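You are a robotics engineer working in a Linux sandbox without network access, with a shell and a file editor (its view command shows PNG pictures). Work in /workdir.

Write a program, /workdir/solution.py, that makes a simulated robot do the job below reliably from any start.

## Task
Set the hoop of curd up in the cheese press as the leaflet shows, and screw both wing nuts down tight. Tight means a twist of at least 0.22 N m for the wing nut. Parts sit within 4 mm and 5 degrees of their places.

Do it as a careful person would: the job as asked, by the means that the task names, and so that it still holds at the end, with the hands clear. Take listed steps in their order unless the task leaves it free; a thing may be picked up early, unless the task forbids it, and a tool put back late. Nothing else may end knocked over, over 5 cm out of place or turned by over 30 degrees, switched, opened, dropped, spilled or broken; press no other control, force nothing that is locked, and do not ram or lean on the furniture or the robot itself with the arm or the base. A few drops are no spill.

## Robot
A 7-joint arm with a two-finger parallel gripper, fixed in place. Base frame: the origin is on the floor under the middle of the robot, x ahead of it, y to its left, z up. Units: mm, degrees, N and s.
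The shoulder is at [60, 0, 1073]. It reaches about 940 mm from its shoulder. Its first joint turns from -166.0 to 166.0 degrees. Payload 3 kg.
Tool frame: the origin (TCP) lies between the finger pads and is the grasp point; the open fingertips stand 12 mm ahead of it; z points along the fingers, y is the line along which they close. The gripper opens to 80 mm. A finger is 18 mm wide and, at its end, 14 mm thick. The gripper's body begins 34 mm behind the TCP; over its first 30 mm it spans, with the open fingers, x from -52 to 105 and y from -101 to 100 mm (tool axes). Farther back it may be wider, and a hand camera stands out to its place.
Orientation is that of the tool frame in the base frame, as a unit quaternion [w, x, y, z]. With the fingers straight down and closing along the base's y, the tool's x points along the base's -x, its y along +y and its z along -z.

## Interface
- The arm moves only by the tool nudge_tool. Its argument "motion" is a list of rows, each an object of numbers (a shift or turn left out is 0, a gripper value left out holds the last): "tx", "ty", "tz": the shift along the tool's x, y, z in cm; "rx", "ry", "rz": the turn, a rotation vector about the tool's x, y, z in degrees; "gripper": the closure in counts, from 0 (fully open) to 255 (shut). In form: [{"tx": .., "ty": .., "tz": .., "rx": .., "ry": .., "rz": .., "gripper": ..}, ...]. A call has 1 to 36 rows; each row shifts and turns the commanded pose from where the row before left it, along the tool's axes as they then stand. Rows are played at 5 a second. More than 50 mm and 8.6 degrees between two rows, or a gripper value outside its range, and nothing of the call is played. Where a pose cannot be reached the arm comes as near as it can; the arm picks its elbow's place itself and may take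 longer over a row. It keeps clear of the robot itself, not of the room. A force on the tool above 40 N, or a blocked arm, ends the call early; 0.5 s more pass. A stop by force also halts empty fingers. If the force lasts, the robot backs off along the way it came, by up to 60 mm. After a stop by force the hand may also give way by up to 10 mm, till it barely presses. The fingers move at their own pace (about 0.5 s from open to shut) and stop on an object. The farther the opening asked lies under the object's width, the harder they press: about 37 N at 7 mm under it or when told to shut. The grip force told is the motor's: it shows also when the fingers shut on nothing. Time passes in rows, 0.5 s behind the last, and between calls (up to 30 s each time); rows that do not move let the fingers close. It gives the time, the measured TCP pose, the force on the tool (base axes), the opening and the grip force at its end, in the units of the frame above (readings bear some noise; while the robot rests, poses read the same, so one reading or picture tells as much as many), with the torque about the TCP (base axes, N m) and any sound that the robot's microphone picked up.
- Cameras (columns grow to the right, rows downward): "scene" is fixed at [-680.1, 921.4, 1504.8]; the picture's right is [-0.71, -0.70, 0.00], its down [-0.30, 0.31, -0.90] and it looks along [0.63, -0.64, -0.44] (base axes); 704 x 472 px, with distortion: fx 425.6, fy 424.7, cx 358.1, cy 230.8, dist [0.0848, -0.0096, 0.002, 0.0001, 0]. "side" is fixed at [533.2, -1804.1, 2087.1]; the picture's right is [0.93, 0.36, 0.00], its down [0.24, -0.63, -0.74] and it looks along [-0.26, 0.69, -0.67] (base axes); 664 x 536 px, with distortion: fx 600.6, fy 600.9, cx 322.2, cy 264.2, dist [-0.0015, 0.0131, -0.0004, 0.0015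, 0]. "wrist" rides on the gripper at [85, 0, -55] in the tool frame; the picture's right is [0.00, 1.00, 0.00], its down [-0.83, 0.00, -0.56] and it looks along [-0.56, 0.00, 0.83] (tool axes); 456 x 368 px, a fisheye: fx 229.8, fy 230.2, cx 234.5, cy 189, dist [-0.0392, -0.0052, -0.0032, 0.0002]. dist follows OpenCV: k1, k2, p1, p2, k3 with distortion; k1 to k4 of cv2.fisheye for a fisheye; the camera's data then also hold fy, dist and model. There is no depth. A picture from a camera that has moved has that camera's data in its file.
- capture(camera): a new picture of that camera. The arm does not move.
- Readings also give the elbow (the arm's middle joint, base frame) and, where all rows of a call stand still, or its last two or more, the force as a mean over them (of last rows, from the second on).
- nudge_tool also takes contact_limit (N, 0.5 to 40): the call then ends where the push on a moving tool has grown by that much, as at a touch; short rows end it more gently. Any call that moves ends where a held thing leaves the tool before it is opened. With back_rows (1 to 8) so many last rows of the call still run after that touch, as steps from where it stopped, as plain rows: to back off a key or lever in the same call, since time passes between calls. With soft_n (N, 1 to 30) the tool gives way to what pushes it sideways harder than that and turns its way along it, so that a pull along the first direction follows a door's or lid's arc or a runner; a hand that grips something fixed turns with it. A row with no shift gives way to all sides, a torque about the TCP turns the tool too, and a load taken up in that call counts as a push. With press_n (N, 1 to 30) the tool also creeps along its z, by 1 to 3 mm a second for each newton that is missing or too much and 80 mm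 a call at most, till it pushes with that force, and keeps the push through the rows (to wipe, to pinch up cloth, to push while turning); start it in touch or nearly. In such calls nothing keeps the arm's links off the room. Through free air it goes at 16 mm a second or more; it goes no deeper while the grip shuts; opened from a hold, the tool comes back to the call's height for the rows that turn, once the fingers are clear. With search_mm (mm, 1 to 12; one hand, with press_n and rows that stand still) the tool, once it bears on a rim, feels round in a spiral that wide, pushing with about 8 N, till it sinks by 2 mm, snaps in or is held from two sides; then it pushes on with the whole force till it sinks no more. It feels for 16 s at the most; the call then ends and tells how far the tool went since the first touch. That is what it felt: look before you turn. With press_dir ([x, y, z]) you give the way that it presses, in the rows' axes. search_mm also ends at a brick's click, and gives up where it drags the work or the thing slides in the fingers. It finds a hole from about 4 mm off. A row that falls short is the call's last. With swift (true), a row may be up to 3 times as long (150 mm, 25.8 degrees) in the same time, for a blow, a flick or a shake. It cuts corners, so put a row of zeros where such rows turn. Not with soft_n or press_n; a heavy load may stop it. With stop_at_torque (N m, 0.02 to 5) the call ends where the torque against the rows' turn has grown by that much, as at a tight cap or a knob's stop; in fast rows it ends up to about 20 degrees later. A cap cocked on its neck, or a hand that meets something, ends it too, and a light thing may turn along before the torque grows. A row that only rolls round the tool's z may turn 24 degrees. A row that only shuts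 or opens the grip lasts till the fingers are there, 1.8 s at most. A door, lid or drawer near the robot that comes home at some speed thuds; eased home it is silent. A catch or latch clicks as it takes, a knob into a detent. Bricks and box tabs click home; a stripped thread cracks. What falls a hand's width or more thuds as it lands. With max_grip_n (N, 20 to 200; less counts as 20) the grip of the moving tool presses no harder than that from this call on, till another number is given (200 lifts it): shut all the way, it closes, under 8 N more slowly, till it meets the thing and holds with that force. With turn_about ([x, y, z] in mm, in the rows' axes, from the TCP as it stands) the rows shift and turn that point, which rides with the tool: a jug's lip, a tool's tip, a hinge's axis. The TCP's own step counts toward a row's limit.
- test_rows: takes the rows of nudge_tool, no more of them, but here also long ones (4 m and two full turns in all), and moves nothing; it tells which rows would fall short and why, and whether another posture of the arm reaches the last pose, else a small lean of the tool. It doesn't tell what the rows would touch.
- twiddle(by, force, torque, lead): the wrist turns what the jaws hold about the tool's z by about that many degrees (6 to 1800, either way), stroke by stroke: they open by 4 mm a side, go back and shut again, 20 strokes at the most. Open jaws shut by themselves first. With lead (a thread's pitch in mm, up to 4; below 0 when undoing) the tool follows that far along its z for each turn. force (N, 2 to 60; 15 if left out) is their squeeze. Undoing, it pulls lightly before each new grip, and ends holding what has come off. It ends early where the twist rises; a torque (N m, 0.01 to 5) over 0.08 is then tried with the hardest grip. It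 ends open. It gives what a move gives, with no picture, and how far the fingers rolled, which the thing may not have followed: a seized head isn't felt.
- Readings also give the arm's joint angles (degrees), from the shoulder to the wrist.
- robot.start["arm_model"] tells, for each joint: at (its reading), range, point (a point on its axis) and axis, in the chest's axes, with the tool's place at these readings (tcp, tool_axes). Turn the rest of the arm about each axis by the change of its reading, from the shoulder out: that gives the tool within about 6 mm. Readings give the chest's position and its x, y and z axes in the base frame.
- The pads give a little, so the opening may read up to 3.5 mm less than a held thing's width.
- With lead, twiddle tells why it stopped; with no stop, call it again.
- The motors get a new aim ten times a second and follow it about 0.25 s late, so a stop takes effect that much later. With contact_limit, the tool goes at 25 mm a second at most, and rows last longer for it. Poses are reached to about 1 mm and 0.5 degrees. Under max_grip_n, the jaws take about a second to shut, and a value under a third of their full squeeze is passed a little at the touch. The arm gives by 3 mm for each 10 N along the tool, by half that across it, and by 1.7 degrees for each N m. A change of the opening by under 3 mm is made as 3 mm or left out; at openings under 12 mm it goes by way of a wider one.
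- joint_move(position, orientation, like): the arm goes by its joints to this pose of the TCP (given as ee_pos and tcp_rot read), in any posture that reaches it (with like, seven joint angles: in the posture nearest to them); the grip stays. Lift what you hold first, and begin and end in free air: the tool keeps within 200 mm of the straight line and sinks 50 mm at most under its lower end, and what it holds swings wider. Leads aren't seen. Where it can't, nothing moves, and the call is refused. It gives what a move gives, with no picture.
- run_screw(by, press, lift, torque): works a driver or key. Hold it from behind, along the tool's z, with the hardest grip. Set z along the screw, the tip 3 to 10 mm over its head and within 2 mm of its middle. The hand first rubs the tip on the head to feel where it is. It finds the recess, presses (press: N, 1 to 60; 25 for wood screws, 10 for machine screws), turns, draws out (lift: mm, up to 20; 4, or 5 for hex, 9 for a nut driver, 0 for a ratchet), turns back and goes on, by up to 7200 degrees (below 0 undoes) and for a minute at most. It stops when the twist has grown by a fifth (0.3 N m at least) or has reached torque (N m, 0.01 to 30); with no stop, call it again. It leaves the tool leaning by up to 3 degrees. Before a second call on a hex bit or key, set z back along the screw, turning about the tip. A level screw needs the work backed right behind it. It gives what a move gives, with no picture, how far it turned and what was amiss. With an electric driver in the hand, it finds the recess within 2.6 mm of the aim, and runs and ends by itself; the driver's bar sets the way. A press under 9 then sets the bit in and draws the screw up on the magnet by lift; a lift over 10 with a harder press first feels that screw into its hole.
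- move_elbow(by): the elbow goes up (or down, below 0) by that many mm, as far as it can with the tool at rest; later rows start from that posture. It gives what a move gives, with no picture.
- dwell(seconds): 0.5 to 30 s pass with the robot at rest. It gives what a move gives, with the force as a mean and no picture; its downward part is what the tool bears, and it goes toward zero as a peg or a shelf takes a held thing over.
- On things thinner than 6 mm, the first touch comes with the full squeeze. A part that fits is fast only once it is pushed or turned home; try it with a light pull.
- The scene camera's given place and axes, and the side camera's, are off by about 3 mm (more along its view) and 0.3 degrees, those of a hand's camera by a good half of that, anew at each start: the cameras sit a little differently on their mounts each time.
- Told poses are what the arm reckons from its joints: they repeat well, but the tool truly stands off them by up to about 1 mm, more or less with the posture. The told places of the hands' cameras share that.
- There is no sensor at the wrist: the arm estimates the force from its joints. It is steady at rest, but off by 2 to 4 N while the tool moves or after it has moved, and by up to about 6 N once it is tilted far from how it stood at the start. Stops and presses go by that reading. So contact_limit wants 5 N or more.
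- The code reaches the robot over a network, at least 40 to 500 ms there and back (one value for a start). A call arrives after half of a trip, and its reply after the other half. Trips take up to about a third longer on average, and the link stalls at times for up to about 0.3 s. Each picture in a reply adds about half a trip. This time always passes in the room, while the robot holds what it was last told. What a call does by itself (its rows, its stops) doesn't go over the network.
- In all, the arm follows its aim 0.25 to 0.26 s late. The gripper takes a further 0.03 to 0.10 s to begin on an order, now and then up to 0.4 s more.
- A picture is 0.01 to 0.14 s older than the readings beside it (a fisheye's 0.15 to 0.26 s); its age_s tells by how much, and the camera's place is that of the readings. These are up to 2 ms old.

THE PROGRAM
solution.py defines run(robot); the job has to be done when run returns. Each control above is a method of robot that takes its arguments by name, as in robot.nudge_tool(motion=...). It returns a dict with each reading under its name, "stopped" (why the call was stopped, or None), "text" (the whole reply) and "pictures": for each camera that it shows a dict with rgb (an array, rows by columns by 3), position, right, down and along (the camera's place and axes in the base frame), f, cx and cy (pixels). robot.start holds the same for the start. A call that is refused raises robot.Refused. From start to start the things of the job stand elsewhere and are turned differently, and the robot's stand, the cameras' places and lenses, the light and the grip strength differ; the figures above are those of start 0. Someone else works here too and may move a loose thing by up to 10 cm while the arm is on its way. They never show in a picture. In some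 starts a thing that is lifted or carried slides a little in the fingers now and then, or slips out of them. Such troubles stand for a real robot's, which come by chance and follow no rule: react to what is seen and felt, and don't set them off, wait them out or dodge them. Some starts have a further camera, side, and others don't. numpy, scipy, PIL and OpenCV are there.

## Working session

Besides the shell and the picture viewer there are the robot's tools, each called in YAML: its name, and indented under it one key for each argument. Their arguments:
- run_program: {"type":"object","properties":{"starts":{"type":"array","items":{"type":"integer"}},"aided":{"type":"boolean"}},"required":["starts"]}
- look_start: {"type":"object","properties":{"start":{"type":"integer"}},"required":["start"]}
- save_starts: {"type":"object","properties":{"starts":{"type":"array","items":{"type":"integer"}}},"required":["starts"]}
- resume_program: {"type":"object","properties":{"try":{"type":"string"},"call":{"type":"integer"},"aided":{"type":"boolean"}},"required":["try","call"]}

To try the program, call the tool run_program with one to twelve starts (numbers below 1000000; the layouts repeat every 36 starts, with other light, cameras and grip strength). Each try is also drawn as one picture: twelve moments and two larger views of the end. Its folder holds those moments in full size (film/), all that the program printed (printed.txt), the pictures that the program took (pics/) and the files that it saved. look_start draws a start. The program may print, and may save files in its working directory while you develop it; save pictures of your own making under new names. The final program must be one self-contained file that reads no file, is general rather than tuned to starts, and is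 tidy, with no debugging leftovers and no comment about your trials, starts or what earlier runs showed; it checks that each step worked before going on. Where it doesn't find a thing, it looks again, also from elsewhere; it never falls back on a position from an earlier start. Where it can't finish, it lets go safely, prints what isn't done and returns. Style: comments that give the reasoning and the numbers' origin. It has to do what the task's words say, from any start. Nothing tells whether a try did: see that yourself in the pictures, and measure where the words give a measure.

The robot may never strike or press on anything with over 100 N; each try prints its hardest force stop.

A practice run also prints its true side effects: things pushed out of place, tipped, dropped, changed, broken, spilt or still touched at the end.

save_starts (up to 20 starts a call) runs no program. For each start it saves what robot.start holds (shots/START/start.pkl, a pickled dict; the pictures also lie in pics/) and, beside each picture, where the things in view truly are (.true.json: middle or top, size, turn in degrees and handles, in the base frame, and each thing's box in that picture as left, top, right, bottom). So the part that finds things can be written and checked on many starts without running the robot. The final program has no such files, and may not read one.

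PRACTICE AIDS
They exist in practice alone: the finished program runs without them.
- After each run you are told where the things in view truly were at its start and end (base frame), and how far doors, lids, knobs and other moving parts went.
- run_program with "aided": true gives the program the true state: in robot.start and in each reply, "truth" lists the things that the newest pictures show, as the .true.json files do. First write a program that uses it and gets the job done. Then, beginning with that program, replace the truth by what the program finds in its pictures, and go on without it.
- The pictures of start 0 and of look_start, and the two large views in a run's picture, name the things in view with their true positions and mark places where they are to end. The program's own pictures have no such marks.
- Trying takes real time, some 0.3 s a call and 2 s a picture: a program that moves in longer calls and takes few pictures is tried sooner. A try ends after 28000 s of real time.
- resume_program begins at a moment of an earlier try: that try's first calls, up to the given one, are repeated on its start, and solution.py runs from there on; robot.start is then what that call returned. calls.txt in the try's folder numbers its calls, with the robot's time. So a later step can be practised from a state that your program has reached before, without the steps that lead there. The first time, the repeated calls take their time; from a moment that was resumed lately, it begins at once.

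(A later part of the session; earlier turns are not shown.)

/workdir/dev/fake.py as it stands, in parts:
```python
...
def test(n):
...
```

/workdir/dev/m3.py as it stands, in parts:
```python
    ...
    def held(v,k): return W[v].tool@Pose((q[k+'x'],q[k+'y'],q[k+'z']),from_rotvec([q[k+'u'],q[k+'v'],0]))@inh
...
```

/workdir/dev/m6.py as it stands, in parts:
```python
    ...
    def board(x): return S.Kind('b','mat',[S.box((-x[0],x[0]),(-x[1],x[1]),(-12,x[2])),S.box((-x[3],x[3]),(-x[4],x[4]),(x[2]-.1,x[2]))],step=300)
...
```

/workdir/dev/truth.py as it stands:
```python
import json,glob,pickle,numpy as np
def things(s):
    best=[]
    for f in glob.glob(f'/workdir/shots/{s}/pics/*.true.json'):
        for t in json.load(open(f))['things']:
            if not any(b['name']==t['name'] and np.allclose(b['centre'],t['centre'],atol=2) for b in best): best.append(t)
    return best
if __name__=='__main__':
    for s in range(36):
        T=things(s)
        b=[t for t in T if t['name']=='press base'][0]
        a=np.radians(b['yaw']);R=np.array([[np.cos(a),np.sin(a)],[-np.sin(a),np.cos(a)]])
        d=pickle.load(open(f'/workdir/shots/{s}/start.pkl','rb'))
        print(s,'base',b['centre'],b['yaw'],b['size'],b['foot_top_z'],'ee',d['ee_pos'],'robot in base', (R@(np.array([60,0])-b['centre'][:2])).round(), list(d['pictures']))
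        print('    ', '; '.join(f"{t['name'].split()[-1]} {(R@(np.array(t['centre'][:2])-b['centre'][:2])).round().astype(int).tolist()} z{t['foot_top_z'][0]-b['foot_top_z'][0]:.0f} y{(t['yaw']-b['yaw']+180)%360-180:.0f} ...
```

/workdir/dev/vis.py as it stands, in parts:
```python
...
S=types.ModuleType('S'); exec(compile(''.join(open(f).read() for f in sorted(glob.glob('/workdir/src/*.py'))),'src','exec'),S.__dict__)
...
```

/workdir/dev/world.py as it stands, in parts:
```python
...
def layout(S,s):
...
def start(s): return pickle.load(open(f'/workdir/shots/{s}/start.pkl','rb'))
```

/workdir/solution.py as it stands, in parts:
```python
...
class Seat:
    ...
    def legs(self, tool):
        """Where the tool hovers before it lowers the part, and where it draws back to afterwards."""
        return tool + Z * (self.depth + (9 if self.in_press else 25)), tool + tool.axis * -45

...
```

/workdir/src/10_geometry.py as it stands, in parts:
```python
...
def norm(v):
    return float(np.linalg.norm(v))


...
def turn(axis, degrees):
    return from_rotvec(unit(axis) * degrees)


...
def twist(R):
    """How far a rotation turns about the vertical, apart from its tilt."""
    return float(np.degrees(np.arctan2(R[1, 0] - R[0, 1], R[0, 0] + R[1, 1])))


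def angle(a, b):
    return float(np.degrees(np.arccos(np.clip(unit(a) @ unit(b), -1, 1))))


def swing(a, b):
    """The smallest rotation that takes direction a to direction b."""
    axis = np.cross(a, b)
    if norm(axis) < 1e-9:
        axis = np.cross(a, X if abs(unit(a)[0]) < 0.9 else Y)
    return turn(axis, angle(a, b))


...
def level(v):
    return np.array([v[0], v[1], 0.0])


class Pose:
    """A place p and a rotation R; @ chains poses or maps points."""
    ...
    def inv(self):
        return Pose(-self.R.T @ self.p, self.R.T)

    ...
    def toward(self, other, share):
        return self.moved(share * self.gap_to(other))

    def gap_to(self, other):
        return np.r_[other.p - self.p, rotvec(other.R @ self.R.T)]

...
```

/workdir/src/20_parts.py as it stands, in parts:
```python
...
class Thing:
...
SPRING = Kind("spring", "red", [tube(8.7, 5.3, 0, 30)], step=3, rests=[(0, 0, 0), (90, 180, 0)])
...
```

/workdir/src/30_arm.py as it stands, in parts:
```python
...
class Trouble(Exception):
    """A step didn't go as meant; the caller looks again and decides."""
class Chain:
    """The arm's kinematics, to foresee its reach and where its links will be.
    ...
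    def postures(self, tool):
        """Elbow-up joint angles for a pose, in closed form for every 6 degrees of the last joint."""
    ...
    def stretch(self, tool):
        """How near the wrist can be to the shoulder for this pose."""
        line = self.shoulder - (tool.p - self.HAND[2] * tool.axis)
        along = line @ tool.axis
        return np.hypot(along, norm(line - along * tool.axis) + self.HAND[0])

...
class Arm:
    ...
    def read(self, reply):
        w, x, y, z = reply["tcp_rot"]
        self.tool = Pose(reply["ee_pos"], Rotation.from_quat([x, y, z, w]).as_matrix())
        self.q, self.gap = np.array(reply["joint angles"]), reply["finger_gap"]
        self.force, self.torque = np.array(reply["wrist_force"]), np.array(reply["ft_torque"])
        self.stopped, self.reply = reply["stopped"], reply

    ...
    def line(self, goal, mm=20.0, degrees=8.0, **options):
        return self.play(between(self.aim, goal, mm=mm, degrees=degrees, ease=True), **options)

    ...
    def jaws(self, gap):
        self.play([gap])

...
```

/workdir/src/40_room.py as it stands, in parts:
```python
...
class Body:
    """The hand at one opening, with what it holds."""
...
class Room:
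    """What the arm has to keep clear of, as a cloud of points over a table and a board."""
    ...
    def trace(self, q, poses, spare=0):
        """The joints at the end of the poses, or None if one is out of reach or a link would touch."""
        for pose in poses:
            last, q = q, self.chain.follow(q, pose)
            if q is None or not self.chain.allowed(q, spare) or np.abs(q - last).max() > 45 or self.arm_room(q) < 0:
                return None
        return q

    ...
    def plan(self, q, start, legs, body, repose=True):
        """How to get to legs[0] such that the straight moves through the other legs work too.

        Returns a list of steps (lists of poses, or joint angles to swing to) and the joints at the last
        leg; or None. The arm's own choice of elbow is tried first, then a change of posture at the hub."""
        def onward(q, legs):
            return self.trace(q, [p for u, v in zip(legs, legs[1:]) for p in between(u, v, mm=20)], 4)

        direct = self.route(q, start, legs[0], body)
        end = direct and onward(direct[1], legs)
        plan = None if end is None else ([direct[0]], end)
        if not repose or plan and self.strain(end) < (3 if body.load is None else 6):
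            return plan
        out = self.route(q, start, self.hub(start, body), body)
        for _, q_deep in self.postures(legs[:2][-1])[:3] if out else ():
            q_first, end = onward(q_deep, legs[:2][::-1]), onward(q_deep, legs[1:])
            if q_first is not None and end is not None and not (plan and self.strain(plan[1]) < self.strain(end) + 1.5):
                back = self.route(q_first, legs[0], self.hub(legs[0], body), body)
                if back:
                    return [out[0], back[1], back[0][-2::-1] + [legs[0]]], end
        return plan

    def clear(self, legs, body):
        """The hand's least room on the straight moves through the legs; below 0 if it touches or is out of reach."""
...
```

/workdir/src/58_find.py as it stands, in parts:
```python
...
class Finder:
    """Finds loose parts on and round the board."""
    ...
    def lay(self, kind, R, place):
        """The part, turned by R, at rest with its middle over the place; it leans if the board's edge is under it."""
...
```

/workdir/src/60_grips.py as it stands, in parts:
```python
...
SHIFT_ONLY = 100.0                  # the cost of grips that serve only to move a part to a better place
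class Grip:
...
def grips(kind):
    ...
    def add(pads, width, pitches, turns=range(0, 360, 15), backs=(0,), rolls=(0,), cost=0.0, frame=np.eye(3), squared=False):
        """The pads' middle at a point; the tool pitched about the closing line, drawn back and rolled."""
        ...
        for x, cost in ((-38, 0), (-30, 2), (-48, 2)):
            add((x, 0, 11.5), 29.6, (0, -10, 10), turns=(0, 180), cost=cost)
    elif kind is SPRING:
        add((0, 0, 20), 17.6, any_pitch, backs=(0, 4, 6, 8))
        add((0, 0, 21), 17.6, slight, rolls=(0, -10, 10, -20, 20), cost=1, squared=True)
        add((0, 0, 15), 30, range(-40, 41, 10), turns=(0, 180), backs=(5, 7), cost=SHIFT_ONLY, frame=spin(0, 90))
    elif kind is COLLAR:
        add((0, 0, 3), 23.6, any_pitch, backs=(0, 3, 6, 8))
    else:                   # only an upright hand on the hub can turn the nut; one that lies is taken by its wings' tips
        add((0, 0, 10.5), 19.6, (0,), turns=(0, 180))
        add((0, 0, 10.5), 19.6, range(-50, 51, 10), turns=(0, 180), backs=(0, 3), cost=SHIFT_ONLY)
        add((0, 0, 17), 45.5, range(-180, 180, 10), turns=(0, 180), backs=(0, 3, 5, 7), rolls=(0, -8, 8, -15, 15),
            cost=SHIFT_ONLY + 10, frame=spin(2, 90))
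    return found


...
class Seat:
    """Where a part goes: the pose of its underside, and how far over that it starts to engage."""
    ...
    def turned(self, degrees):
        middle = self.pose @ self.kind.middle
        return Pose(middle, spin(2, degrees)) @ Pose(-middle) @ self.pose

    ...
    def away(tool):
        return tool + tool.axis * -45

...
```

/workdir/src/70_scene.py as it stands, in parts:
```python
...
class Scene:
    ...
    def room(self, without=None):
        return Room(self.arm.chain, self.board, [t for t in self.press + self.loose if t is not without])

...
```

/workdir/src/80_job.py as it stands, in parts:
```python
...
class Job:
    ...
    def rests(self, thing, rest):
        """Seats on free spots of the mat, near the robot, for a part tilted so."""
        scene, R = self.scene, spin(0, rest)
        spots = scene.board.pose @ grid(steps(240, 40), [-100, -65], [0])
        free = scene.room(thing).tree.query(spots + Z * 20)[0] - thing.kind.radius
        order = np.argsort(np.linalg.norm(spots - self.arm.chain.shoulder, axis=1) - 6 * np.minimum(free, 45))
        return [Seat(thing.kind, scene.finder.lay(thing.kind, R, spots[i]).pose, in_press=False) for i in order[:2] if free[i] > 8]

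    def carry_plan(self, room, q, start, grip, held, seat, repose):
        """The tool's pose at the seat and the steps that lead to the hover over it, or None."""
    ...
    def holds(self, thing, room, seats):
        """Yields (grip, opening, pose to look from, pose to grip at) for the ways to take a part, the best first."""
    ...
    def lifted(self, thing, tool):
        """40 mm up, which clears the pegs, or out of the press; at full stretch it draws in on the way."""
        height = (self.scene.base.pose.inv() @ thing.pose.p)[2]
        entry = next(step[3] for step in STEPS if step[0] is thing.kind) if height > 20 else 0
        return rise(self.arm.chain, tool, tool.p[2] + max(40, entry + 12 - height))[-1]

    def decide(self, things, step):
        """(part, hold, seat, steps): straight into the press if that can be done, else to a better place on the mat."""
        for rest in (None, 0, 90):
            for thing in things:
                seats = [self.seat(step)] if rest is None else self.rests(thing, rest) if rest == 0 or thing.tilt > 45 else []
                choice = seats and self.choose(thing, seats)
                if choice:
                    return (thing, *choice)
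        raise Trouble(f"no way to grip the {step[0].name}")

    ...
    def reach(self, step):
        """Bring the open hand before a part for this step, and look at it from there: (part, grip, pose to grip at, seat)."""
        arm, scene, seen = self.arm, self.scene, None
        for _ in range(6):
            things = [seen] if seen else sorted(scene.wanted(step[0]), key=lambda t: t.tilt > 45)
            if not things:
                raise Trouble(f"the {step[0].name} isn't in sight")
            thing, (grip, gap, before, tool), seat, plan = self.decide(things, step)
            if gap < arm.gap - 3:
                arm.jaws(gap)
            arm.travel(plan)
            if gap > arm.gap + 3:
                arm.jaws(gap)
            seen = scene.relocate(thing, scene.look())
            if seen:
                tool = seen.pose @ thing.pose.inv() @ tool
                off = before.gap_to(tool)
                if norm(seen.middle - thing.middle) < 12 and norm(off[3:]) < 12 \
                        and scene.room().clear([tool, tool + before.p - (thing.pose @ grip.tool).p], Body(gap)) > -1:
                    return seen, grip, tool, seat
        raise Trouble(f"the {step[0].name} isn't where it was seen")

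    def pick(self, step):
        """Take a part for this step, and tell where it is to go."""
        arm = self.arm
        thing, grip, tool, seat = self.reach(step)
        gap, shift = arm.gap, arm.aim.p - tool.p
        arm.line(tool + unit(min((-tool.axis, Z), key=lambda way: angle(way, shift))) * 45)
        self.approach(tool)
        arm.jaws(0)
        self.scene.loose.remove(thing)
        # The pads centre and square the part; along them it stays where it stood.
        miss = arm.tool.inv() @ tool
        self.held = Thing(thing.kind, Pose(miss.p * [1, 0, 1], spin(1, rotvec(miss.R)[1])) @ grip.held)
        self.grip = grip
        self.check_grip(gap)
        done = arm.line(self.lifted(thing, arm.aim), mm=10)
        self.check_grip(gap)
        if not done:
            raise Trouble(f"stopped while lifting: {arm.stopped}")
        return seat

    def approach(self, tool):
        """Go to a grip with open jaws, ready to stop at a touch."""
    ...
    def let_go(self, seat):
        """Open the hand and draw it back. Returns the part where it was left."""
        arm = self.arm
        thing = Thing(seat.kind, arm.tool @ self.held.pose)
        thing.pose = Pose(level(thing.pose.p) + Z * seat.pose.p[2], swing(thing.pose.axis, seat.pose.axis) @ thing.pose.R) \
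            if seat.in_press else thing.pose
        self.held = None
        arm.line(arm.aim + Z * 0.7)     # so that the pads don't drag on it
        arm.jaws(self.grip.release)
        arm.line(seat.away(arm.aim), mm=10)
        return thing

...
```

```bash
cd /workdir; python3 - <<'E'
import re
p='src/80_job.py'; s=open(p).read()
old=s[s.index("            if seen:\n                tool = seen.pose"):s.index("        self.approach(tool)\n        arm.jaws(0)\n        self.scene.loose.remove")]
new='''            if seen:
                move = thing.pose.gap_to(seen.pose)
                shifted = seen.pose @ grip.tool
                before = shifted + (before.p - tool.p)
                if norm(move[:3]) < 12 and norm(move[3:]) < 12 and scene.room().clear([shifted, before], Body(gap)) > -1:
                    arm.line(before.toward(shifted, 0.2))
                    return seen, grip, shifted, seat
        raise Trouble(f"the {step[0].name} isn't where it was seen")

    def pick(self, step):
        """Take a part for this step, and tell where it is to go."""
        arm = self.arm
        thing, grip, tool, seat = self.reach(step)
        gap = arm.gap
'''
s=s.replace(old,new)
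open(p,'w').write(s)
E
cd dev; export OMP_NUM_THREADS=1 OPENBLAS_NUM_THREADS=1; (timeout 550 python3 fake.py $(seq 0 2 35) > /tmp/f0.txt 2>&1 &) ; timeout 550 python3 fake.py $(seq 1 2 35) > /tmp/f1.txt 2>&1; sleep 5; cat /tmp/f0.txt /tmp/f1.txt | cut -c1-260
```

```text
0 ok sim470 cpu8 spri:20/20
wing nut: the wing nut stays out of reach
2 FAILED sim463 cpu9 foll>MAT:44/50 JM JM JM spri_L:0/90[4s] nut>MAT:0/0
4 ok sim479 cpu10 pan:12/12[3s] JM JM JM
6 ok sim488 cpu5 foll:30/40 JM JM JM
8 ok sim461 cpu13 cup:0/0[3s] spri:30/30[4s]
10 ok sim480 cpu8 spri_L:30/120 JM
12 ok sim459 cpu6 spri:20/20
wing nut: the wing nut stays out of reach
14 FAILED sim422 cpu22 spri:30/30[17s] nut>MAT:0/0
16 ok sim476 cpu10 spri_L:0/90[5s]
wing nut: the wing nut stays out of reach
18 FAILED sim423 cpu7 spri:30/30 nut>MAT:0/0
20 ok sim474 cpu11 spri:10/10[3s] JM JM
wing nut: the wing nut stays out of reach
22 FAILED sim449 cpu11 spri_L:0/90[5s] nut>MAT:0/0 JM nut>MAT:0/0
wing nut: no way to grip the wing nut
24 FAILED sim349 cpu5 JM spri:20/20
26 ok sim477 cpu9 cup:0/0[3s] foll:36/40 JM spri:20/20
28 ok sim477 cpu5 JM JM
wing nut: the wing nut stays out of reach
30 FAILED sim431 cpu10 foll:40/40 JM spri_L:0/90[3s] nut>MAT:20/20 nut>MAT:0/0
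32 ok sim479 cpu12 spri_L:0/90[6s]
34 ok sim483 cpu5 foll:18/20 JM JM
1 ok sim471 cpu9 foll:40/40 JM spri:20/20
wing nut: the wing nut stays out of reach
3 FAILED sim435 cpu10 spri:30/30 JM nut>MAT:20/20 nut>MAT:0/0
5 ok sim462 cpu8 spri:14/14
7 ok sim463 cpu20 spri:30/30[16s]
wing nut: the wing nut stays out of reach
9 FAILED sim424 cpu13 spri_L:10/100[5s] nut>MAT:30/30 JM nut>MAT:0/0
wing nut: the wing nut stays out of reach
11 FAILED sim354 cpu20 spri:40/40[14s] spri:30/30 nut>MAT:10/10 JM nut>MAT:0/0 JM nut>MAT:0/0
wing nut: the wing nut stays out of reach
13 FAILED sim444 cpu10 cup:0/0[3s] foll:25/40 JM nut>MAT:20/20 JM nut>MAT:0/0
15 ok sim467 cpu11 cup:0/0[3s] foll:17/20 spri:30/30 spri:20/20 JM
wing nut: the wing nut stays out of reach
17 FAILED sim424 cpu5 JM nut>MAT:21/21 nut>MAT:0/0
wing nut: the wing nut stays out of reach
19 FAILED sim429 cpu8 cup:0/0[3s] JM JM nut>MAT:0/0
wing nut: no way to grip the wing nut
21 FAILED sim356 cpu5 JM JM
23 ok sim462 cpu5 
25 ok sim492 cpu9 JM spri_L:0/90[4s] JM JM
wing nut: the wing nut stays out of reach
27 FAILED sim456 cpu6 spri_L:40/130 nut>MAT:21/21 JM nut>MAT:0/0
29 ok sim524 cpu13 foll>MAT:42/50 JM JM spri:40/40[5s] spri:40/40
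31 ok sim499 cpu7 foll:35/40 JM JM JM JM
wing nut: the wing nut stays out of reach
33 FAILED sim449 cpu20 bloc_L>MAT:30/60 spri:30/30[4s] nut>MAT:30/30[9s] nut>MAT:0/0
wing nut: the wing nut stays out of reach
35 FAILED sim445 cpu8 foll:40/40 JM nut>MAT:30/30 nut>MAT:0/0
```

```bash
cd /workdir/dev; export OMP_NUM_THREADS=1 OPENBLAS_NUM_THREADS=1; cat > t6.py <<'E'
import sys; a=sys.argv[1:]; sys.argv=sys.argv[:1]
exec(open('fake.py').read())
ch=S.Job.choose
def choose(self,thing,seats):
    r=ch(self,thing,seats)
    if r is None and thing.kind is S.NUT and seats[0].in_press:
        room,rest=self.scene.room(),self.scene.room(thing)
        print('nut at',self.scene.board.pose.inv()@thing.middle,'tilt',thing.tilt,'stack',[t.kind.name for t in self.scene.stack][-2:],'holds',len(list(self.holds(thing,room,seats))))
        g=S.grips(S.NUT)[0]; seat=seats[0]
        for a in range(0,360,30):
            t=seat.turned(a)@g.held.inv(); print(a,round(rest.clear([t,seat.away(t)],S.Body(g.release)),1),len(rest.postures(t)),end=' | ')
        print()
        for g in S.grips(S.NUT)[:2]:
            t=thing.pose@g.tool; print('grip',room.clear([t,t+S.Z*55],S.Body(g.width+17)),room.clear([t,t+S.Z*55],S.Body(g.width+9)),len(room.postures(t)),rest.clear([t,self.lifted(thing,t)],S.Body(g.width)))
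        for hold in self.holds(thing,room,seats):
            grip,gap,before,tool=hold; lifted=self.lifted(thing,tool)
            plan=room.plan(self.arm.q,self.arm.aim,[before,tool,lifted],S.Body(min(gap,self.arm.gap))); print('plan',plan and plan[1])
            if plan: print([bool(self.carry_plan(rest,plan[1],lifted,grip,S.Thing(thing.kind,grip.held),seat,rp)) for rp in (False,True)])
        raise SystemError
    return r
S.Job.choose=choose
for n in a: test(int(n))
E
python3 t6.py 18 19 11 21 24 3 2>&1 | cut -c1-300
```

```text
nut at [ 349.33 -107.12   -0.35] tilt 0.00011459665254114654 stack ['collar', 'collar'] holds 0
0 9.0 12 | 30 9.0 12 | 60 9.0 12 | 90 9.0 12 | 120 9.0 12 | 150 9.0 12 | 180 9.0 12 | 210 9.0 12 | 240 9.0 12 | 270 9.0 7 | 300 9.0 5 | 330 9.0 8 | 
grip -10.0 -10.0 5 -10.0
grip -10.0 -10.0 12 -10.0
18 FAILED sim247 cpu5 spri:30/30
nut at [354.28 -48.44  -0.35] tilt 0.00011459347208369784 stack ['collar', 'collar'] holds 0
0 9.0 8 | 30 9.0 11 | 60 9.0 11 | 90 9.0 11 | 120 9.0 11 | 150 9.0 11 | 180 9.0 11 | 210 9.0 11 | 240 9.0 11 | 270 9.0 11 | 300 9.0 6 | 330 9.0 4 | 
grip -10.0 -10.0 11 -10.0
grip -10.0 -10.0 15 -10.0
19 FAILED sim258 cpu7 cup:0/0[3s] JM JM
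nut at [210.03  85.92  11.65] tilt 0.00011459665254114654 stack ['collar', 'collar'] holds 0
0 9.0 10 | 30 9.0 10 | 60 9.0 10 | 90 9.0 10 | 120 9.0 10 | 150 9.0 10 | 180 9.0 10 | 210 9.0 10 | 240 9.0 10 | 270 9.0 7 | 300 9.0 3 | 330 9.0 6 | 
grip 2.0 2.0 0 2.0
grip 2.0 2.0 0 2.0
11 FAILED sim265 cpu21 spri:40/40[16s] spri:30/30
nut at [356.75 -79.19  -2.06] tilt 89.99999999990999 stack ['collar', 'wing nut'] holds 0
0 9.0 10 | 30 9.0 13 | 60 9.0 13 | 90 9.0 13 | 120 9.0 13 | 150 9.0 13 | 180 9.0 13 | 210 9.0 13 | 240 9.0 13 | 270 9.0 11 | 300 9.0 7 | 330 9.0 6 | 
grip -1.0 -1.0 0 -1.0
grip -1.0 -1.0 0 -1.0
21 FAILED sim353 cpu5 JM JM
nut at [350.   -65.    -2.06] tilt 89.99999999990999 stack ['collar', 'wing nut'] holds 0
0 9.0 11 | 30 9.0 13 | 60 9.0 13 | 90 9.0 13 | 120 9.0 13 | 150 9.0 13 | 180 9.0 13 | 210 9.0 13 | 240 9.0 13 | 270 9.0 10 | 300 9.0 6 | 330 9.0 7 | 
grip -1.0 -1.0 0 -1.0
grip -1.0 -1.0 0 -1.0
24 FAILED sim346 cpu4 JM spri:20/20
nut at [214.62  91.22  11.65] tilt 0.00011459665254114654 stack ['collar', 'wing nut'] holds 0
0 9.0 10 | 30 9.0 12 | 60 9.0 12 | 90 9.0 12 | 120 9.0 12 | 150 9.0 12 | 180 9.0 12 | 210 9.0 12 | 240 9.0 12 | 270 9.0 10 | 300 9.0 5 | 330 9.0 6 | 
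grip 2.0 2.0 0 2.0
grip 2.0 2.0 0 2.0
3 FAILED sim355 cpu7 spri:30/30 JM
```

```bash
cd /workdir/dev; export OMP_NUM_THREADS=1 OPENBLAS_NUM_THREADS=1; sed -i 's/^        raise SystemError$/        CNT.append(1)\n        if len(CNT)%2==0: raise SystemError/; s/^ch=S.Job.choose/CNT=[]; ch=S.Job.choose/' t6.py; python3 t6.py 18 3 2>&1 | cut -c1-300
```

```text
nut at [ 349.33 -107.12   -0.35] tilt 0.00011459665254114654 stack ['collar', 'collar'] holds 0
0 9.0 12 | 30 9.0 12 | 60 9.0 12 | 90 9.0 12 | 120 9.0 12 | 150 9.0 12 | 180 9.0 12 | 210 9.0 12 | 240 9.0 12 | 270 9.0 7 | 300 9.0 5 | 330 9.0 8 | 
grip -10.0 -10.0 5 -10.0
grip -10.0 -10.0 12 -10.0
nut at [ 349.33 -107.12   -0.35] tilt 0.00011459665254114654 stack ['collar', 'wing nut'] holds 0
0 9.0 10 | 30 9.0 11 | 60 9.0 11 | 90 9.0 11 | 120 9.0 11 | 150 9.0 11 | 180 9.0 11 | 210 9.0 11 | 240 9.0 11 | 270 9.0 9 | 300 9.0 4 | 330 9.0 5 | 
grip -10.0 -10.0 5 -10.0
grip -10.0 -10.0 12 -10.0
18 FAILED sim340 cpu6 spri:30/30
nut at [214.62  91.22  11.65] tilt 0.00011459665254114654 stack ['collar', 'wing nut'] holds 0
0 9.0 10 | 30 9.0 12 | 60 9.0 12 | 90 9.0 12 | 120 9.0 12 | 150 9.0 12 | 180 9.0 12 | 210 9.0 12 | 240 9.0 12 | 270 9.0 10 | 300 9.0 5 | 330 9.0 6 | 
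grip 2.0 2.0 0 2.0
grip 2.0 2.0 0 2.0
nut at [-160.    -65.      7.65] tilt 0.00011620734394840857 stack ['collar', 'wing nut'] holds 0
0 9.0 10 | 30 9.0 12 | 60 9.0 12 | 90 9.0 12 | 120 9.0 12 | 150 9.0 12 | 180 9.0 12 | 210 9.0 12 | 240 9.0 12 | 270 9.0 10 | 300 9.0 5 | 330 9.0 6 | 
grip -2.0000112239335976 -2.00000996927281 10 -2.0000085577795517
grip -2.0000112239335976 -2.00000996927281 17 -2.0000085577795517
3 FAILED sim380 cpu11 spri:30/30 JM nut>MAT:20/20[3s]
```

```bash
cd /workdir; python3 - <<'E'
p='src/80_job.py'; s=open(p).read()
old=s[s.index("        thing = Thing(seat.kind, arm.tool @ self.held.pose)\n        thing.pose = Pose(level"):s.index("        self.held = None\n        arm.line(arm.aim + Z * 0.7)")]
new='''        now = Thing(seat.kind, arm.tool @ self.held.pose)
        thing = Thing(seat.kind, seat.turned(twist(now.pose.R @ seat.pose.R.T)))
        thing.pose += level(now.middle - thing.middle)
'''
s=s.replace(old,new)
open(p,'w').write(s)
E
cd dev; export OMP_NUM_THREADS=1 OPENBLAS_NUM_THREADS=1; cat > t5.py <<'E'
from vis import *
for n in map(int,sys.argv[1:]):
    b,P=world.layout(S,n); chain=S.Chain(world.start(n)); F=S.Finder.__new__(S.Finder); F.board=b
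    for t in P:
      if t.kind is S.NUT and t.tilt>50:
        for roll in (-15,15):
          th=F.lay(t.kind,t.pose.R@S.turn(S.Z,roll),t.middle); print(n,'at',b.pose.inv()@th.middle,'axis',b.pose.R.T@th.pose.axis,'roll',roll)
          room=S.Room(chain,b,[x for x in P if x.kind is S.BASE]+[th]); rest=S.Room(chain,b,[x for x in P if x.kind is S.BASE]); out=[]
          for g in S.grips(S.NUT):
            tool=th.pose@g.tool; R=tool.R
            if R[2,2]<-.4 and abs(R[2,1])<.36:
                c=[room.clear([tool,tool+bk*55],S.Body(g.width+gap)) for gap in (17,9,5) for bk in (-tool.axis,S.Z)]
                out.append((round(max(c),1),np.round(c,1).tolist(),g.width,round(g.cost,1),round(S.angle(tool.axis,-S.Z)),len(room.postures(tool)),round(chain.stretch(tool))))
          for o in sorted(out,key=lambda o:-o[0])[:5]: print('   ',o)
E
python3 t5.py 11 21 24; grep -h -A12 '"wing nut"' ../shots/21/pics/*wrist.true.json ../shots/21/pics/*scene.true.json | tr -d '\n ' | cut -c1-900
```

```text
11 at [355.69 -82.38  -2.06] axis [0.99 0.1  0.  ] roll -15
    (-1.0, [-1.0, -1.0, -1.0, -1.0, -1.0, -1.0], 45.5, 118.0, 26, 0, 724)
    (-1.0, [-1.0, -1.0, -1.0, -1.0, -1.0, -1.0], 45.5, 120.1, 28, 0, 730)
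    (-1.0, [-1.0, -1.0, -1.0, -1.0, -1.0, -1.0], 45.5, 117.1, 25, 0, 718)
    (-1.0, [-1.0, -1.0, -1.0, -1.0, -1.0, -1.0], 45.5, 119.5, 26, 0, 725)
    (-1.0, [-1.0, -1.0, -1.0, -1.0, -1.0, -1.0], 45.5, 121.6, 28, 0, 731)
11 at [355.69 -82.38  -2.01] axis [0.99 0.1  0.  ] roll 15
    (-1.0, [-1.0, -1.0, -1.0, -1.0, -1.0, -1.0], 45.5, 116.4, 40, 0, 722)
    (-1.0, [-1.0, -1.0, -1.0, -1.0, -1.0, -1.0], 45.5, 118.5, 38, 0, 729)
    (-1.0, [-1.0, -1.0, -1.0, -1.0, -1.0, -1.0], 45.5, 117.9, 40, 0, 723)
    (-1.0, [-1.0, -1.0, -1.0, -1.0, -1.0, -1.0], 45.5, 120.0, 38, 0, 730)
    (-1.0, [-1.0, -1.0, -1.0, -1.0, -1.0, -1.0], 45.5, 118.9, 40, 0, 723)
21 at [356.75 -79.19  -2.06] axis [0.85 0.53 0.  ] roll -15
    (-1.0, [-1.0, -1.0, -1.0, -1.0, -1.0, -1.0], 45.5, 113.2, 52, 0, 720)
    (-1.0, [-1.0, -1.0, -1.0, -1.0, -1.0, -1.0], 45.5, 115.6, 54, 0, 727)
    (-1.0, [-1.0, -1.0, -1.0, -1.0, -1.0, -1.0], 45.5, 117.7, 55, 0, 732)
    (-1.0, [-1.0, -1.0, -1.0, -1.0, -1.0, -1.0], 45.5, 114.7, 52, 0, 722)
    (-1.0, [-1.0, -1.0, -1.0, -1.0, -1.0, -1.0], 45.5, 117.1, 54, 0, 729)
21 at [356.75 -79.19  -2.01] axis [0.85 0.53 0.  ] roll 15
    (-1.0, [-1.0, -1.0, -1.0, -1.0, -1.0, -1.0], 45.5, 112.4, 61, 0, 737)
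    (-1.0, [-1.0, -1.0, -1.0, -1.0, -1.0, -1.0], 45.5, 114.8, 59, 0, 739)
    (-1.0, [-1.0, -1.0, -1.0, -1.0, -1.0, -1.0], 45.5, 114.8, 63, 0, 732)
    (-1.0, [-1.0, -1.0, -1.0, -1.0, -1.0, -1.0], 45.5, 116.9, 57, 0, 738)
    (-1.0, [-1.0, -1.0, -1.0, -1.0, -1.0, -1.0], 45.5, 116.9, 65, 0, 725)
24 at [350.   -65.    -2.06] axis [0.99 0.12 0.  ] roll -15
    (-1.0, [-1.0, -1.0, -1.0, -1.0, -1.0, -1.0], 45.5, 121.6, 28, 0, 718)
    (-1.0, [-1.0, -1.0, -1.0, -1.0, -1.0, -1.0], 45.5, 122.6, 28, 0, 718)
    (-1.0, [-1.0, -1.0, -1.0, -1.0, -1.0, -1.0], 45.5, 123.6, 28, 0, 719)
    (-1.0, [-1.0, -1.0, -1.0, -1.0, -1.0, -1.0], 45.5, 114.8, 33, 0, 735)
    (-1.0, [-1.0, -1.0, -1.0, -1.0, -1.0, -1.0], 45.5, 117.2, 35, 0, 745)
24 at [350.   -65.    -2.01] axis [0.99 0.12 0.  ] roll 15
    (-1.0, [-1.0, -1.0, -1.0, -1.0, -1.0, -1.0], 45.5, 116.4, 40, 0, 720)
    (-1.0, [-1.0, -1.0, -1.0, -1.0, -1.0, -1.0], 45.5, 118.5, 38, 0, 726)
    (-1.0, [-1.0, -1.0, -1.0, -1.0, -1.0, -1.0], 45.5, 117.9, 40, 0, 721)
    (-1.0, [-1.0, -1.0, -1.0, -1.0, -1.0, -1.0], 45.5, 120.0, 38, 0, 727)
    (-1.0, [-1.0, -1.0, -1.0, -1.0, -1.0, -1.0], 45.5, 118.9, 40, 0, 722)
{"time_s":0.0,"things":[{"name":"pressbase","centre":[484.0,378.0,862.0],"size":[210.0,124.0,220.0],"yaw":-45.0,"tilt":0,"foot_top_z":[752.0,972.0],"box":[322,3,478,174]},{"name":"drippan","centre":[382.0,530.0,760.0],"size":[114.0,114.0,17.0],"yaw":-45.0,"tilt":0,"foot_top_z":[752.0,769.0],"handles":[[421.0,492.0,765.0]],"box":[406,16,466,101]},{"name":"draincup","centre":[297.0,417.0,766.0],"size":[98.0,98.0,28.0],"yaw":-45.0,"tilt":0,"foot_top_z":[752.0,780.0],"handles":[[330.0,384.0,774.0]],"box":[370,-26,451,56]},{"name":"cheesehoop","centre":[244.0,589.0,797.0],"size":[89.0,89.0,90.0],"yaw":-94.0,"tilt":0,"foot_top_z":[752.0,842.0],"handles":[[241.0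,546.0,832.0]]},{"name":"followerdisc","centre":[725.0,104.0,766.0],"size":[81.0,81.0,40.0],"yaw":-126.0,"tilt":10,"foot_top_z":[739.0,794.0],"handles":[[726.0,103.0,774.0]],"box":[229,173,271,208]},{"name":"pusherblock","centre":[798.0,
```

```bash
cd /workdir/dev; export OMP_NUM_THREADS=1 OPENBLAS_NUM_THREADS=1; sed -i 's/if R\[2,2\]<-.4 and abs(R\[2,1\])<.36:/if R[2,2]<-.4 and abs(R[2,1])<.36 and chain.reaches(tool):/' t5.py; python3 t5.py 11 21 24;  python3 - <<'E'
import sys; sys.path.insert(0,'/workdir/dev')
from truth import things
for n in (11,21,24):
    for t in things(n):
        if t['name']=='wing nut': print(n,{k:v for k,v in t.items() if k not in('box','name')})
E
```

```text
11 at [355.69 -82.38  -2.06] axis [0.99 0.1  0.  ] roll -15
    (np.float64(-1.8), [-3.3, -3.3, -2.3, -2.3, -1.8, -1.8], 45.5, 120.7, 15, 9, 665)
    (np.float64(-1.8), [-3.3, -3.3, -2.3, -2.3, -1.8, -1.8], 45.5, 120.7, 15, 9, 665)
    (np.float64(-2.0), [-3.5, -3.5, -2.5, -2.5, -2.0, -2.0], 45.5, 123.1, 15, 8, 665)
    (np.float64(-2.0), [-3.5, -3.5, -2.5, -2.5, -2.0, -2.0], 45.5, 123.1, 15, 9, 665)
    (np.float64(-2.0), [-3.5, -3.5, -2.5, -2.5, -2.0, -2.0], 45.5, 125.2, 15, 9, 665)
11 at [355.69 -82.38  -2.01] axis [0.99 0.1  0.  ] roll 15
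    (np.float64(-1.7), [-3.2, -3.2, -2.2, -2.2, -1.7, -1.7], 45.5, 120.7, 15, 13, 592)
    (np.float64(-1.7), [-3.2, -3.2, -2.2, -2.2, -1.7, -1.7], 45.5, 120.7, 15, 13, 592)
    (np.float64(-1.9), [-3.5, -3.5, -2.5, -2.5, -1.9, -1.9], 45.5, 123.1, 15, 13, 592)
    (np.float64(-1.9), [-3.5, -3.5, -2.5, -2.5, -1.9, -1.9], 45.5, 123.1, 15, 13, 592)
    (np.float64(-1.9), [-3.5, -3.5, -2.5, -2.5, -1.9, -1.9], 45.5, 123.1, 15, 13, 592)
21 at [356.75 -79.19  -2.06] axis [0.85 0.53 0.  ] roll -15
    (np.float64(-1.8), [-3.3, -3.3, -2.3, -2.3, -1.8, -1.8], 45.5, 120.7, 15, 14, 540)
    (np.float64(-1.8), [-3.3, -3.3, -2.3, -2.3, -1.8, -1.8], 45.5, 120.7, 15, 14, 540)
    (np.float64(-2.0), [-3.5, -3.5, -2.5, -2.5, -2.0, -2.0], 45.5, 123.1, 15, 13, 540)
    (np.float64(-2.0), [-3.5, -3.5, -2.5, -2.5, -2.0, -2.0], 45.5, 125.2, 15, 13, 540)
    (np.float64(-2.0), [-3.5, -3.5, -2.5, -2.5, -2.0, -2.0], 45.5, 123.1, 15, 13, 540)
21 at [356.75 -79.19  -2.01] axis [0.85 0.53 0.  ] roll 15
    (np.float64(-1.7), [-3.2, -3.2, -2.2, -2.2, -1.7, -1.7], 45.5, 120.7, 15, 15, 510)
    (np.float64(-1.7), [-3.2, -3.2, -2.2, -2.2, -1.7, -1.7], 45.5, 120.7, 15, 13, 510)
    (np.float64(-1.9), [-3.5, -3.5, -2.5, -2.5, -1.9, -1.9], 45.5, 123.1, 15, 15, 510)
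    (np.float64(-1.9), [-3.5, -3.5, -2.5, -2.5, -1.9, -1.9], 45.5, 123.1, 15, 15, 510)
    (np.float64(-1.9), [-3.5, -3.5, -2.5, -2.5, -1.9, -1.9], 45.5, 123.1, 15, 14, 510)
24 at [350.   -65.    -2.06] axis [0.99 0.12 0.  ] roll -15
    (np.float64(-1.8), [-3.3, -3.3, -2.3, -2.3, -1.8, -1.8], 45.5, 120.7, 15, 9, 648)
    (np.float64(-1.8), [-3.3, -3.3, -2.3, -2.3, -1.8, -1.8], 45.5, 120.7, 15, 9, 648)
    (np.float64(-2.0), [-3.5, -3.5, -2.5, -2.5, -2.0, -2.0], 45.5, 123.1, 15, 10, 648)
    (np.float64(-2.0), [-3.5, -3.5, -2.5, -2.5, -2.0, -2.0], 45.5, 123.1, 15, 10, 648)
    (np.float64(-2.0), [-14.3, -14.3, -2.5, -2.5, -2.0, -2.0], 45.5, 125.2, 15, 10, 648)
24 at [350.   -65.    -2.01] axis [0.99 0.12 0.  ] roll 15
    (np.float64(-1.7), [-3.2, -3.2, -2.2, -2.2, -1.7, -1.7], 45.5, 120.7, 15, 13, 583)
    (np.float64(-1.7), [-3.2, -3.2, -2.2, -2.2, -1.7, -1.7], 45.5, 120.7, 15, 13, 583)
    (np.float64(-1.9), [-3.5, -3.5, -2.5, -2.5, -1.9, -1.9], 45.5, 123.1, 15, 13, 583)
    (np.float64(-1.9), [-3.5, -3.5, -2.5, -2.5, -1.9, -1.9], 45.5, 123.1, 15, 13, 583)
    (np.float64(-1.9), [-3.5, -3.5, -2.5, -2.5, -1.9, -1.9], 45.5, 123.1, 15, 13, 583)
11 {'centre': [771.0, 298.0, 764.0], 'size': [47.0, 20.0, 23.0], 'yaw': -129.0, 'tilt': 0, 'foot_top_z': [752.0, 775.0]}
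11 {'centre': [755.0, 76.0, 750.0], 'size': [47.0, 20.0, 23.0], 'yaw': 51.0, 'tilt': 90, 'foot_top_z': [734.0, 765.0]}
21 {'centre': [677.0, 224.0, 764.0], 'size': [47.0, 20.0, 23.0], 'yaw': 158.0, 'tilt': 0, 'foot_top_z': [752.0, 775.0]}
21 {'centre': [652.0, 42.0, 750.0], 'size': [47.0, 20.0, 23.0], 'yaw': 77.0, 'tilt': 90, 'foot_top_z': [734.0, 765.0]}
24 {'centre': [520.0, -325.0, 764.0], 'size': [47.0, 20.0, 23.0], 'yaw': -90.0, 'tilt': 0, 'foot_top_z': [752.0, 775.0]}
24 {'centre': [555.0, -475.0, 750.0], 'size': [47.0, 20.0, 23.0], 'yaw': 7.0, 'tilt': 90, 'foot_top_z': [734.0, 765.0]}
```

```bash
cd /workdir; python3 - <<'E'
p='src/60_grips.py'; s=open(p).read()
old=s[s.index("    else:                   # only an upright hand"):s.index("    return found\n")]
new='''    else:                   # only an upright hand on the hub can turn the nut
        add((0, 0, 10.5), 19.6, (0,), turns=(0, 180))
        add((0, 0, 10.5), 19.6, range(-50, 51, 10), turns=(0, 180), backs=(0, 3), cost=SHIFT_ONLY)
        add((0, 0, 17), 46, slight, turns=(90, 270), backs=(0, 3), cost=SHIFT_ONLY + 5)     # by the wings' tips
        for side, over in itertools.product((-1, 1), (1.8, 2.6, 3.4)):      # it lies rolled, one tip 4 mm off the ground
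            add((side * over, 0, 18), 46, side * np.array([45, 55, 65]), turns=(75, 105, 255, 285), cost=SHIFT_ONLY + 10 + over)
'''
s=s.replace(old,new)
open(p,'w').write(s)
p='src/80_job.py'; s=open(p).read()
old=s[s.index("        for rest in (None, 0, 90):"):s.index("                choice = seats and self.choose(thing, seats)")]
new='''        # Near the mat the hand can't tip a part by a full right angle, but a squat one rights itself from 20 degrees.
        for rest in (None, 0, 20, -20, 90):
            for thing in things:
                if rest and (thing.tilt < 45 or thing.kind is SPRING and rest != 90):
                    continue
                seats = [self.seat(step)] if rest is None else self.rests(thing, rest)
'''
s=s.replace(old,new)
old=s[s.index("        now = Thing(seat.kind, arm.tool @ self.held.pose)\n"):s.index("        self.held = None\n        arm.line(arm.aim + Z * 0.7)")]
new='''        thing = Thing(seat.kind, arm.tool @ self.held.pose)
        R = thing.pose.R if thing.tilt > 45 else swing(thing.pose.axis, Z) @ thing.pose.R
        if seat.in_press:
            thing.pose = Pose(level(thing.pose.p) + Z * seat.pose.p[2], R)
        else:
            thing = self.scene.finder.lay(seat.kind, R, thing.middle)
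'''
s=s.replace(old,new)
open(p,'w').write(s)
E
cd dev; export OMP_NUM_THREADS=1 OPENBLAS_NUM_THREADS=1; (timeout 550 python3 fake.py 2 14 18 22 24 30 9 13 > /tmp/f0.txt 2>&1 &) ; timeout 550 python3 fake.py 3 11 17 19 21 27 33 35 > /tmp/f1.txt 2>&1; sleep 5; cat /tmp/f0.txt /tmp/f1.txt | cut -c1-260
```

```text
2 ok sim527 cpu11 foll>MAT:44/50 JM JM JM spri_L:0/90[3s] nut>MAT:10/10
14 ok sim489 cpu21 spri:30/30[16s] nut>MAT:0/0
18 ok sim489 cpu6 spri:30/30 nut>MAT:0/0
22 ok sim514 cpu10 spri_L:0/90[4s] nut>MAT:0/0 JM
24 ok sim493 cpu5 JM spri:20/20 nut_L>MAT:25/65
30 ok sim494 cpu9 foll:40/40 JM spri_L:0/90[3s] nut>MAT:20/20
9 ok sim487 cpu13 spri_L:10/100[4s] nut>MAT:30/30 JM
wing nut: the wing nut stays out of reach
3 FAILED sim432 cpu11 spri:30/30 JM nut>MAT:20/20 nut>MAT:10/10
11 ok sim543 cpu20 spri:40/40[13s] spri:30/30 nut>MAT:10/10 JM JM nut_L>MAT:25/65
17 ok sim495 cpu5 JM nut>MAT:45/45
19 ok sim493 cpu9 cup:0/0[3s] JM JM nut>MAT:0/0
21 ok sim511 cpu7 JM JM nut_L>MAT:45/45
wing nut: no way to grip the wing nut
27 FAILED sim374 cpu5 spri_L:40/130
33 ASSERT ('unreachable', array([ -61.27,    5.67,  107.23,  147.67,   -3.48,   17.07, -191.6 ])) ['wing nut'] sim395 cpu16 bloc_L>MAT:30/60 spri:30/30[4s] nut>MAT:20/20[6s] JM JM
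35 ok sim509 cpu7 foll:40/40 JM nut>MAT:30/30
```

```bash
cd /workdir/dev; export OMP_NUM_THREADS=1 OPENBLAS_NUM_THREADS=1; sed -i 's/except AssertionError as e: res=f.ASSERT {e} {job.done\[-1:\]}./except AssertionError as e: import traceback; res=f"ASSERT {e} {job.done[-1:]} {[f.name for f in traceback.extract_tb(e.__traceback__)]}"/' fake.py; python3 t6.py 3 27 2>&1 | cut -c1-300 & python3 fake.py 33 > /tmp/f0.txt; wait; cat /tmp/f0.txt
```

```text
nut at [214.62  91.22  11.65] tilt 0.00011459665254114654 stack ['collar', 'wing nut'] holds 0
0 9.0 10 | 30 9.0 12 | 60 9.0 12 | 90 9.0 12 | 120 9.0 12 | 150 9.0 12 | 180 9.0 12 | 210 9.0 12 | 240 9.0 12 | 270 9.0 10 | 300 9.0 5 | 330 9.0 6 | 
grip 2.0 2.0 0 2.0
grip 2.0 2.0 0 2.0
nut at [-160.    -65.     11.65] tilt 0.0001500748540138468 stack ['collar', 'wing nut'] holds 0
0 9.0 10 | 30 9.0 12 | 60 9.0 12 | 90 9.0 12 | 120 9.0 12 | 150 9.0 12 | 180 9.0 12 | 210 9.0 12 | 240 9.0 12 | 270 9.0 10 | 300 9.0 5 | 330 9.0 6 | 
grip -2.6728591918945312 -2.6728591918945312 10 -2.6728591918945312
grip -2.6728591918945312 -2.6728591918945312 17 -2.6728591918945312
3 FAILED sim380 cpu10 spri:30/30 JM nut>MAT:20/20
nut at [350.03 124.1   -0.35] tilt 0.00011459347208369784 stack ['collar', 'wing nut'] holds 0
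0 9.0 11 | 30 9.0 12 | 60 9.0 12 | 90 9.0 12 | 120 9.0 12 | 150 9.0 12 | 180 9.0 12 | 210 9.0 12 | 240 9.0 12 | 270 9.0 9 | 300 9.0 5 | 330 9.0 6 | 
grip -1.0 -1.0 0 -1.0
grip -1.0 -1.0 0 -1.0
wing nut: no way to grip the wing nut
27 FAILED sim374 cpu5 spri_L:40/130
33 ASSERT ('unreachable', array([ -61.27,    5.67,  107.23,  147.67,   -3.48,   17.07, -191.6 ])) ['wing nut'] ['test', 'work', 'attempt', 'put_in', 'set_down', 'line_up', 'travel', 'play', 'nudge_tool'] sim395 cpu16 bloc_L>MAT:30/60 spri:30/30[4s] nut>MAT:20/20[6s] JM JM
```

```bash
cd /workdir; python3 - <<'E'
p='src/60_grips.py'; s=open(p).read()
s=s.replace("add((0, 0, 17), 46, slight, turns=(90, 270), backs=(0, 3), cost=SHIFT_ONLY + 5)     # by the wings' tips","add((0, 0, 17), 46, range(-50, 51, 10), turns=(90, 270), backs=(0, 3, 6), cost=SHIFT_ONLY + 5)  # by the wings' tips")
open(p,'w').write(s)
p='src/80_job.py'; s=open(p).read()
old=s[s.index("        free = scene.room(thing).tree.query"):s.index("        return [Seat(thing.kind, scene.finder.lay")]
new='''        tree = scene.room(thing).tree
        free, roomy = tree.query(spots + Z * 20)[0] - thing.kind.radius, tree.query(spots + Z * 100)[0]    # for part and hand
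        order = np.argsort(np.linalg.norm(spots - self.arm.chain.shoulder, axis=1) - 6 * np.minimum(free, 45) - 9 * np.minimum(roomy, 120))
'''
s=s.replace(old,new)
open(p,'w').write(s)
p='src/40_room.py'; s=open(p).read()
old=s[s.index("                if back:\n"):s.index("        return plan\n\n    def clear")]
new='''                inward = back and back[0][-2::-1] + [legs[0]]
                q_first = back and self.trace(back[1], inward, 4)
                if q_first is not None and onward(q_first, legs) is not None:
                    return [out[0], back[1], inward], end
'''
s=s.replace(old,new)
open(p,'w').write(s)
E
cd dev; export OMP_NUM_THREADS=1 OPENBLAS_NUM_THREADS=1; (timeout 550 python3 fake.py $(seq 0 2 35) > /tmp/f0.txt 2>&1 &) ; timeout 550 python3 fake.py $(seq 1 2 35) > /tmp/f1.txt 2>&1; sleep 5; cat /tmp/f0.txt /tmp/f1.txt | cut -c1-260
```

```text
0 ok sim470 cpu8 spri:20/20
2 ok sim525 cpu9 foll>MAT:44/50 JM JM JM spri_L:0/90[3s] nut>MAT:0/0
4 ok sim479 cpu10 pan:12/12[3s] JM JM JM
6 ok sim488 cpu5 foll:30/40 JM JM JM
8 ok sim461 cpu12 spri:30/30[4s]
10 ok sim480 cpu7 spri_L:30/120 JM
12 ok sim459 cpu5 spri:20/20
14 ok sim488 cpu20 spri:30/30[16s] nut>MAT:0/0
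16 ok sim476 cpu10 spri_L:0/90[5s]
18 ok sim481 cpu7 spri:30/30 nut>MAT:0/0
20 ok sim474 cpu10 spri:10/10[3s] JM JM
22 ok sim513 cpu10 spri_L:0/90[4s] nut>MAT:0/0 JM
24 ok sim491 cpu5 JM spri:20/20 nut_L>MAT:25/65
26 ok sim477 cpu9 cup:0/0[3s] foll:36/40 JM spri:20/20
28 ok sim477 cpu5 JM JM
30 ok sim502 cpu9 foll:40/40 JM spri_L:0/90[3s] nut>MAT:20/20 JM
32 ok sim479 cpu8 
34 ok sim483 cpu5 foll:18/20 JM JM
1 ok sim471 cpu9 foll:40/40 JM spri:20/20
3 ok sim495 cpu9 spri:30/30 JM nut>MAT:20/20
5 ok sim462 cpu8 spri:14/14
7 ok sim463 cpu19 spri:30/30[15s]
9 ok sim500 cpu15 spri_L:10/100[4s] nut>MAT:0/0[3s] JM JM
11 ok sim542 cpu20 spri:40/40[13s] spri:30/30 nut>MAT:10/10 JM JM nut_L>MAT:25/65
13 ASSERT ('unreachable', array([ 159.08,  -20.02, -121.11,  118.3 ,  -21.51,   53.04,    4.14])) ['wing nut'] ['test', 'work', 'attempt', 'put_in', 'start_nut', 'wind', 'play', 'nudge_tool'] sim407 cpu9 cup:0/0[3s] foll:25/40 JM nut>MAT:20/20 JM
15 ok sim467 cpu9 foll:17/20 spri:30/30 spri:20/20 JM
17 ok sim494 cpu5 JM nut>MAT:45/45
19 ok sim510 cpu8 cup:0/0[3s] JM JM nut>MAT:0/0
21 ok sim510 cpu6 JM JM nut_L>MAT:45/45
23 ok sim462 cpu5 
25 ok sim492 cpu9 JM spri_L:0/90[4s] JM JM
wing nut: no way to grip the wing nut
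27 FAILED sim374 cpu5 spri_L:40/130
29 ok sim524 cpu13 foll>MAT:42/50 JM JM spri:40/40[5s] spri:40/40
31 ok sim514 cpu8 foll:35/40 JM JM nut>MAT:10/10 JM
33 ok sim521 cpu15 bloc_L>MAT:30/60 spri:30/30[4s] nut>MAT:30/30[6s] JM
35 ok sim509 cpu7 foll:40/40 JM nut>MAT:30/30
```

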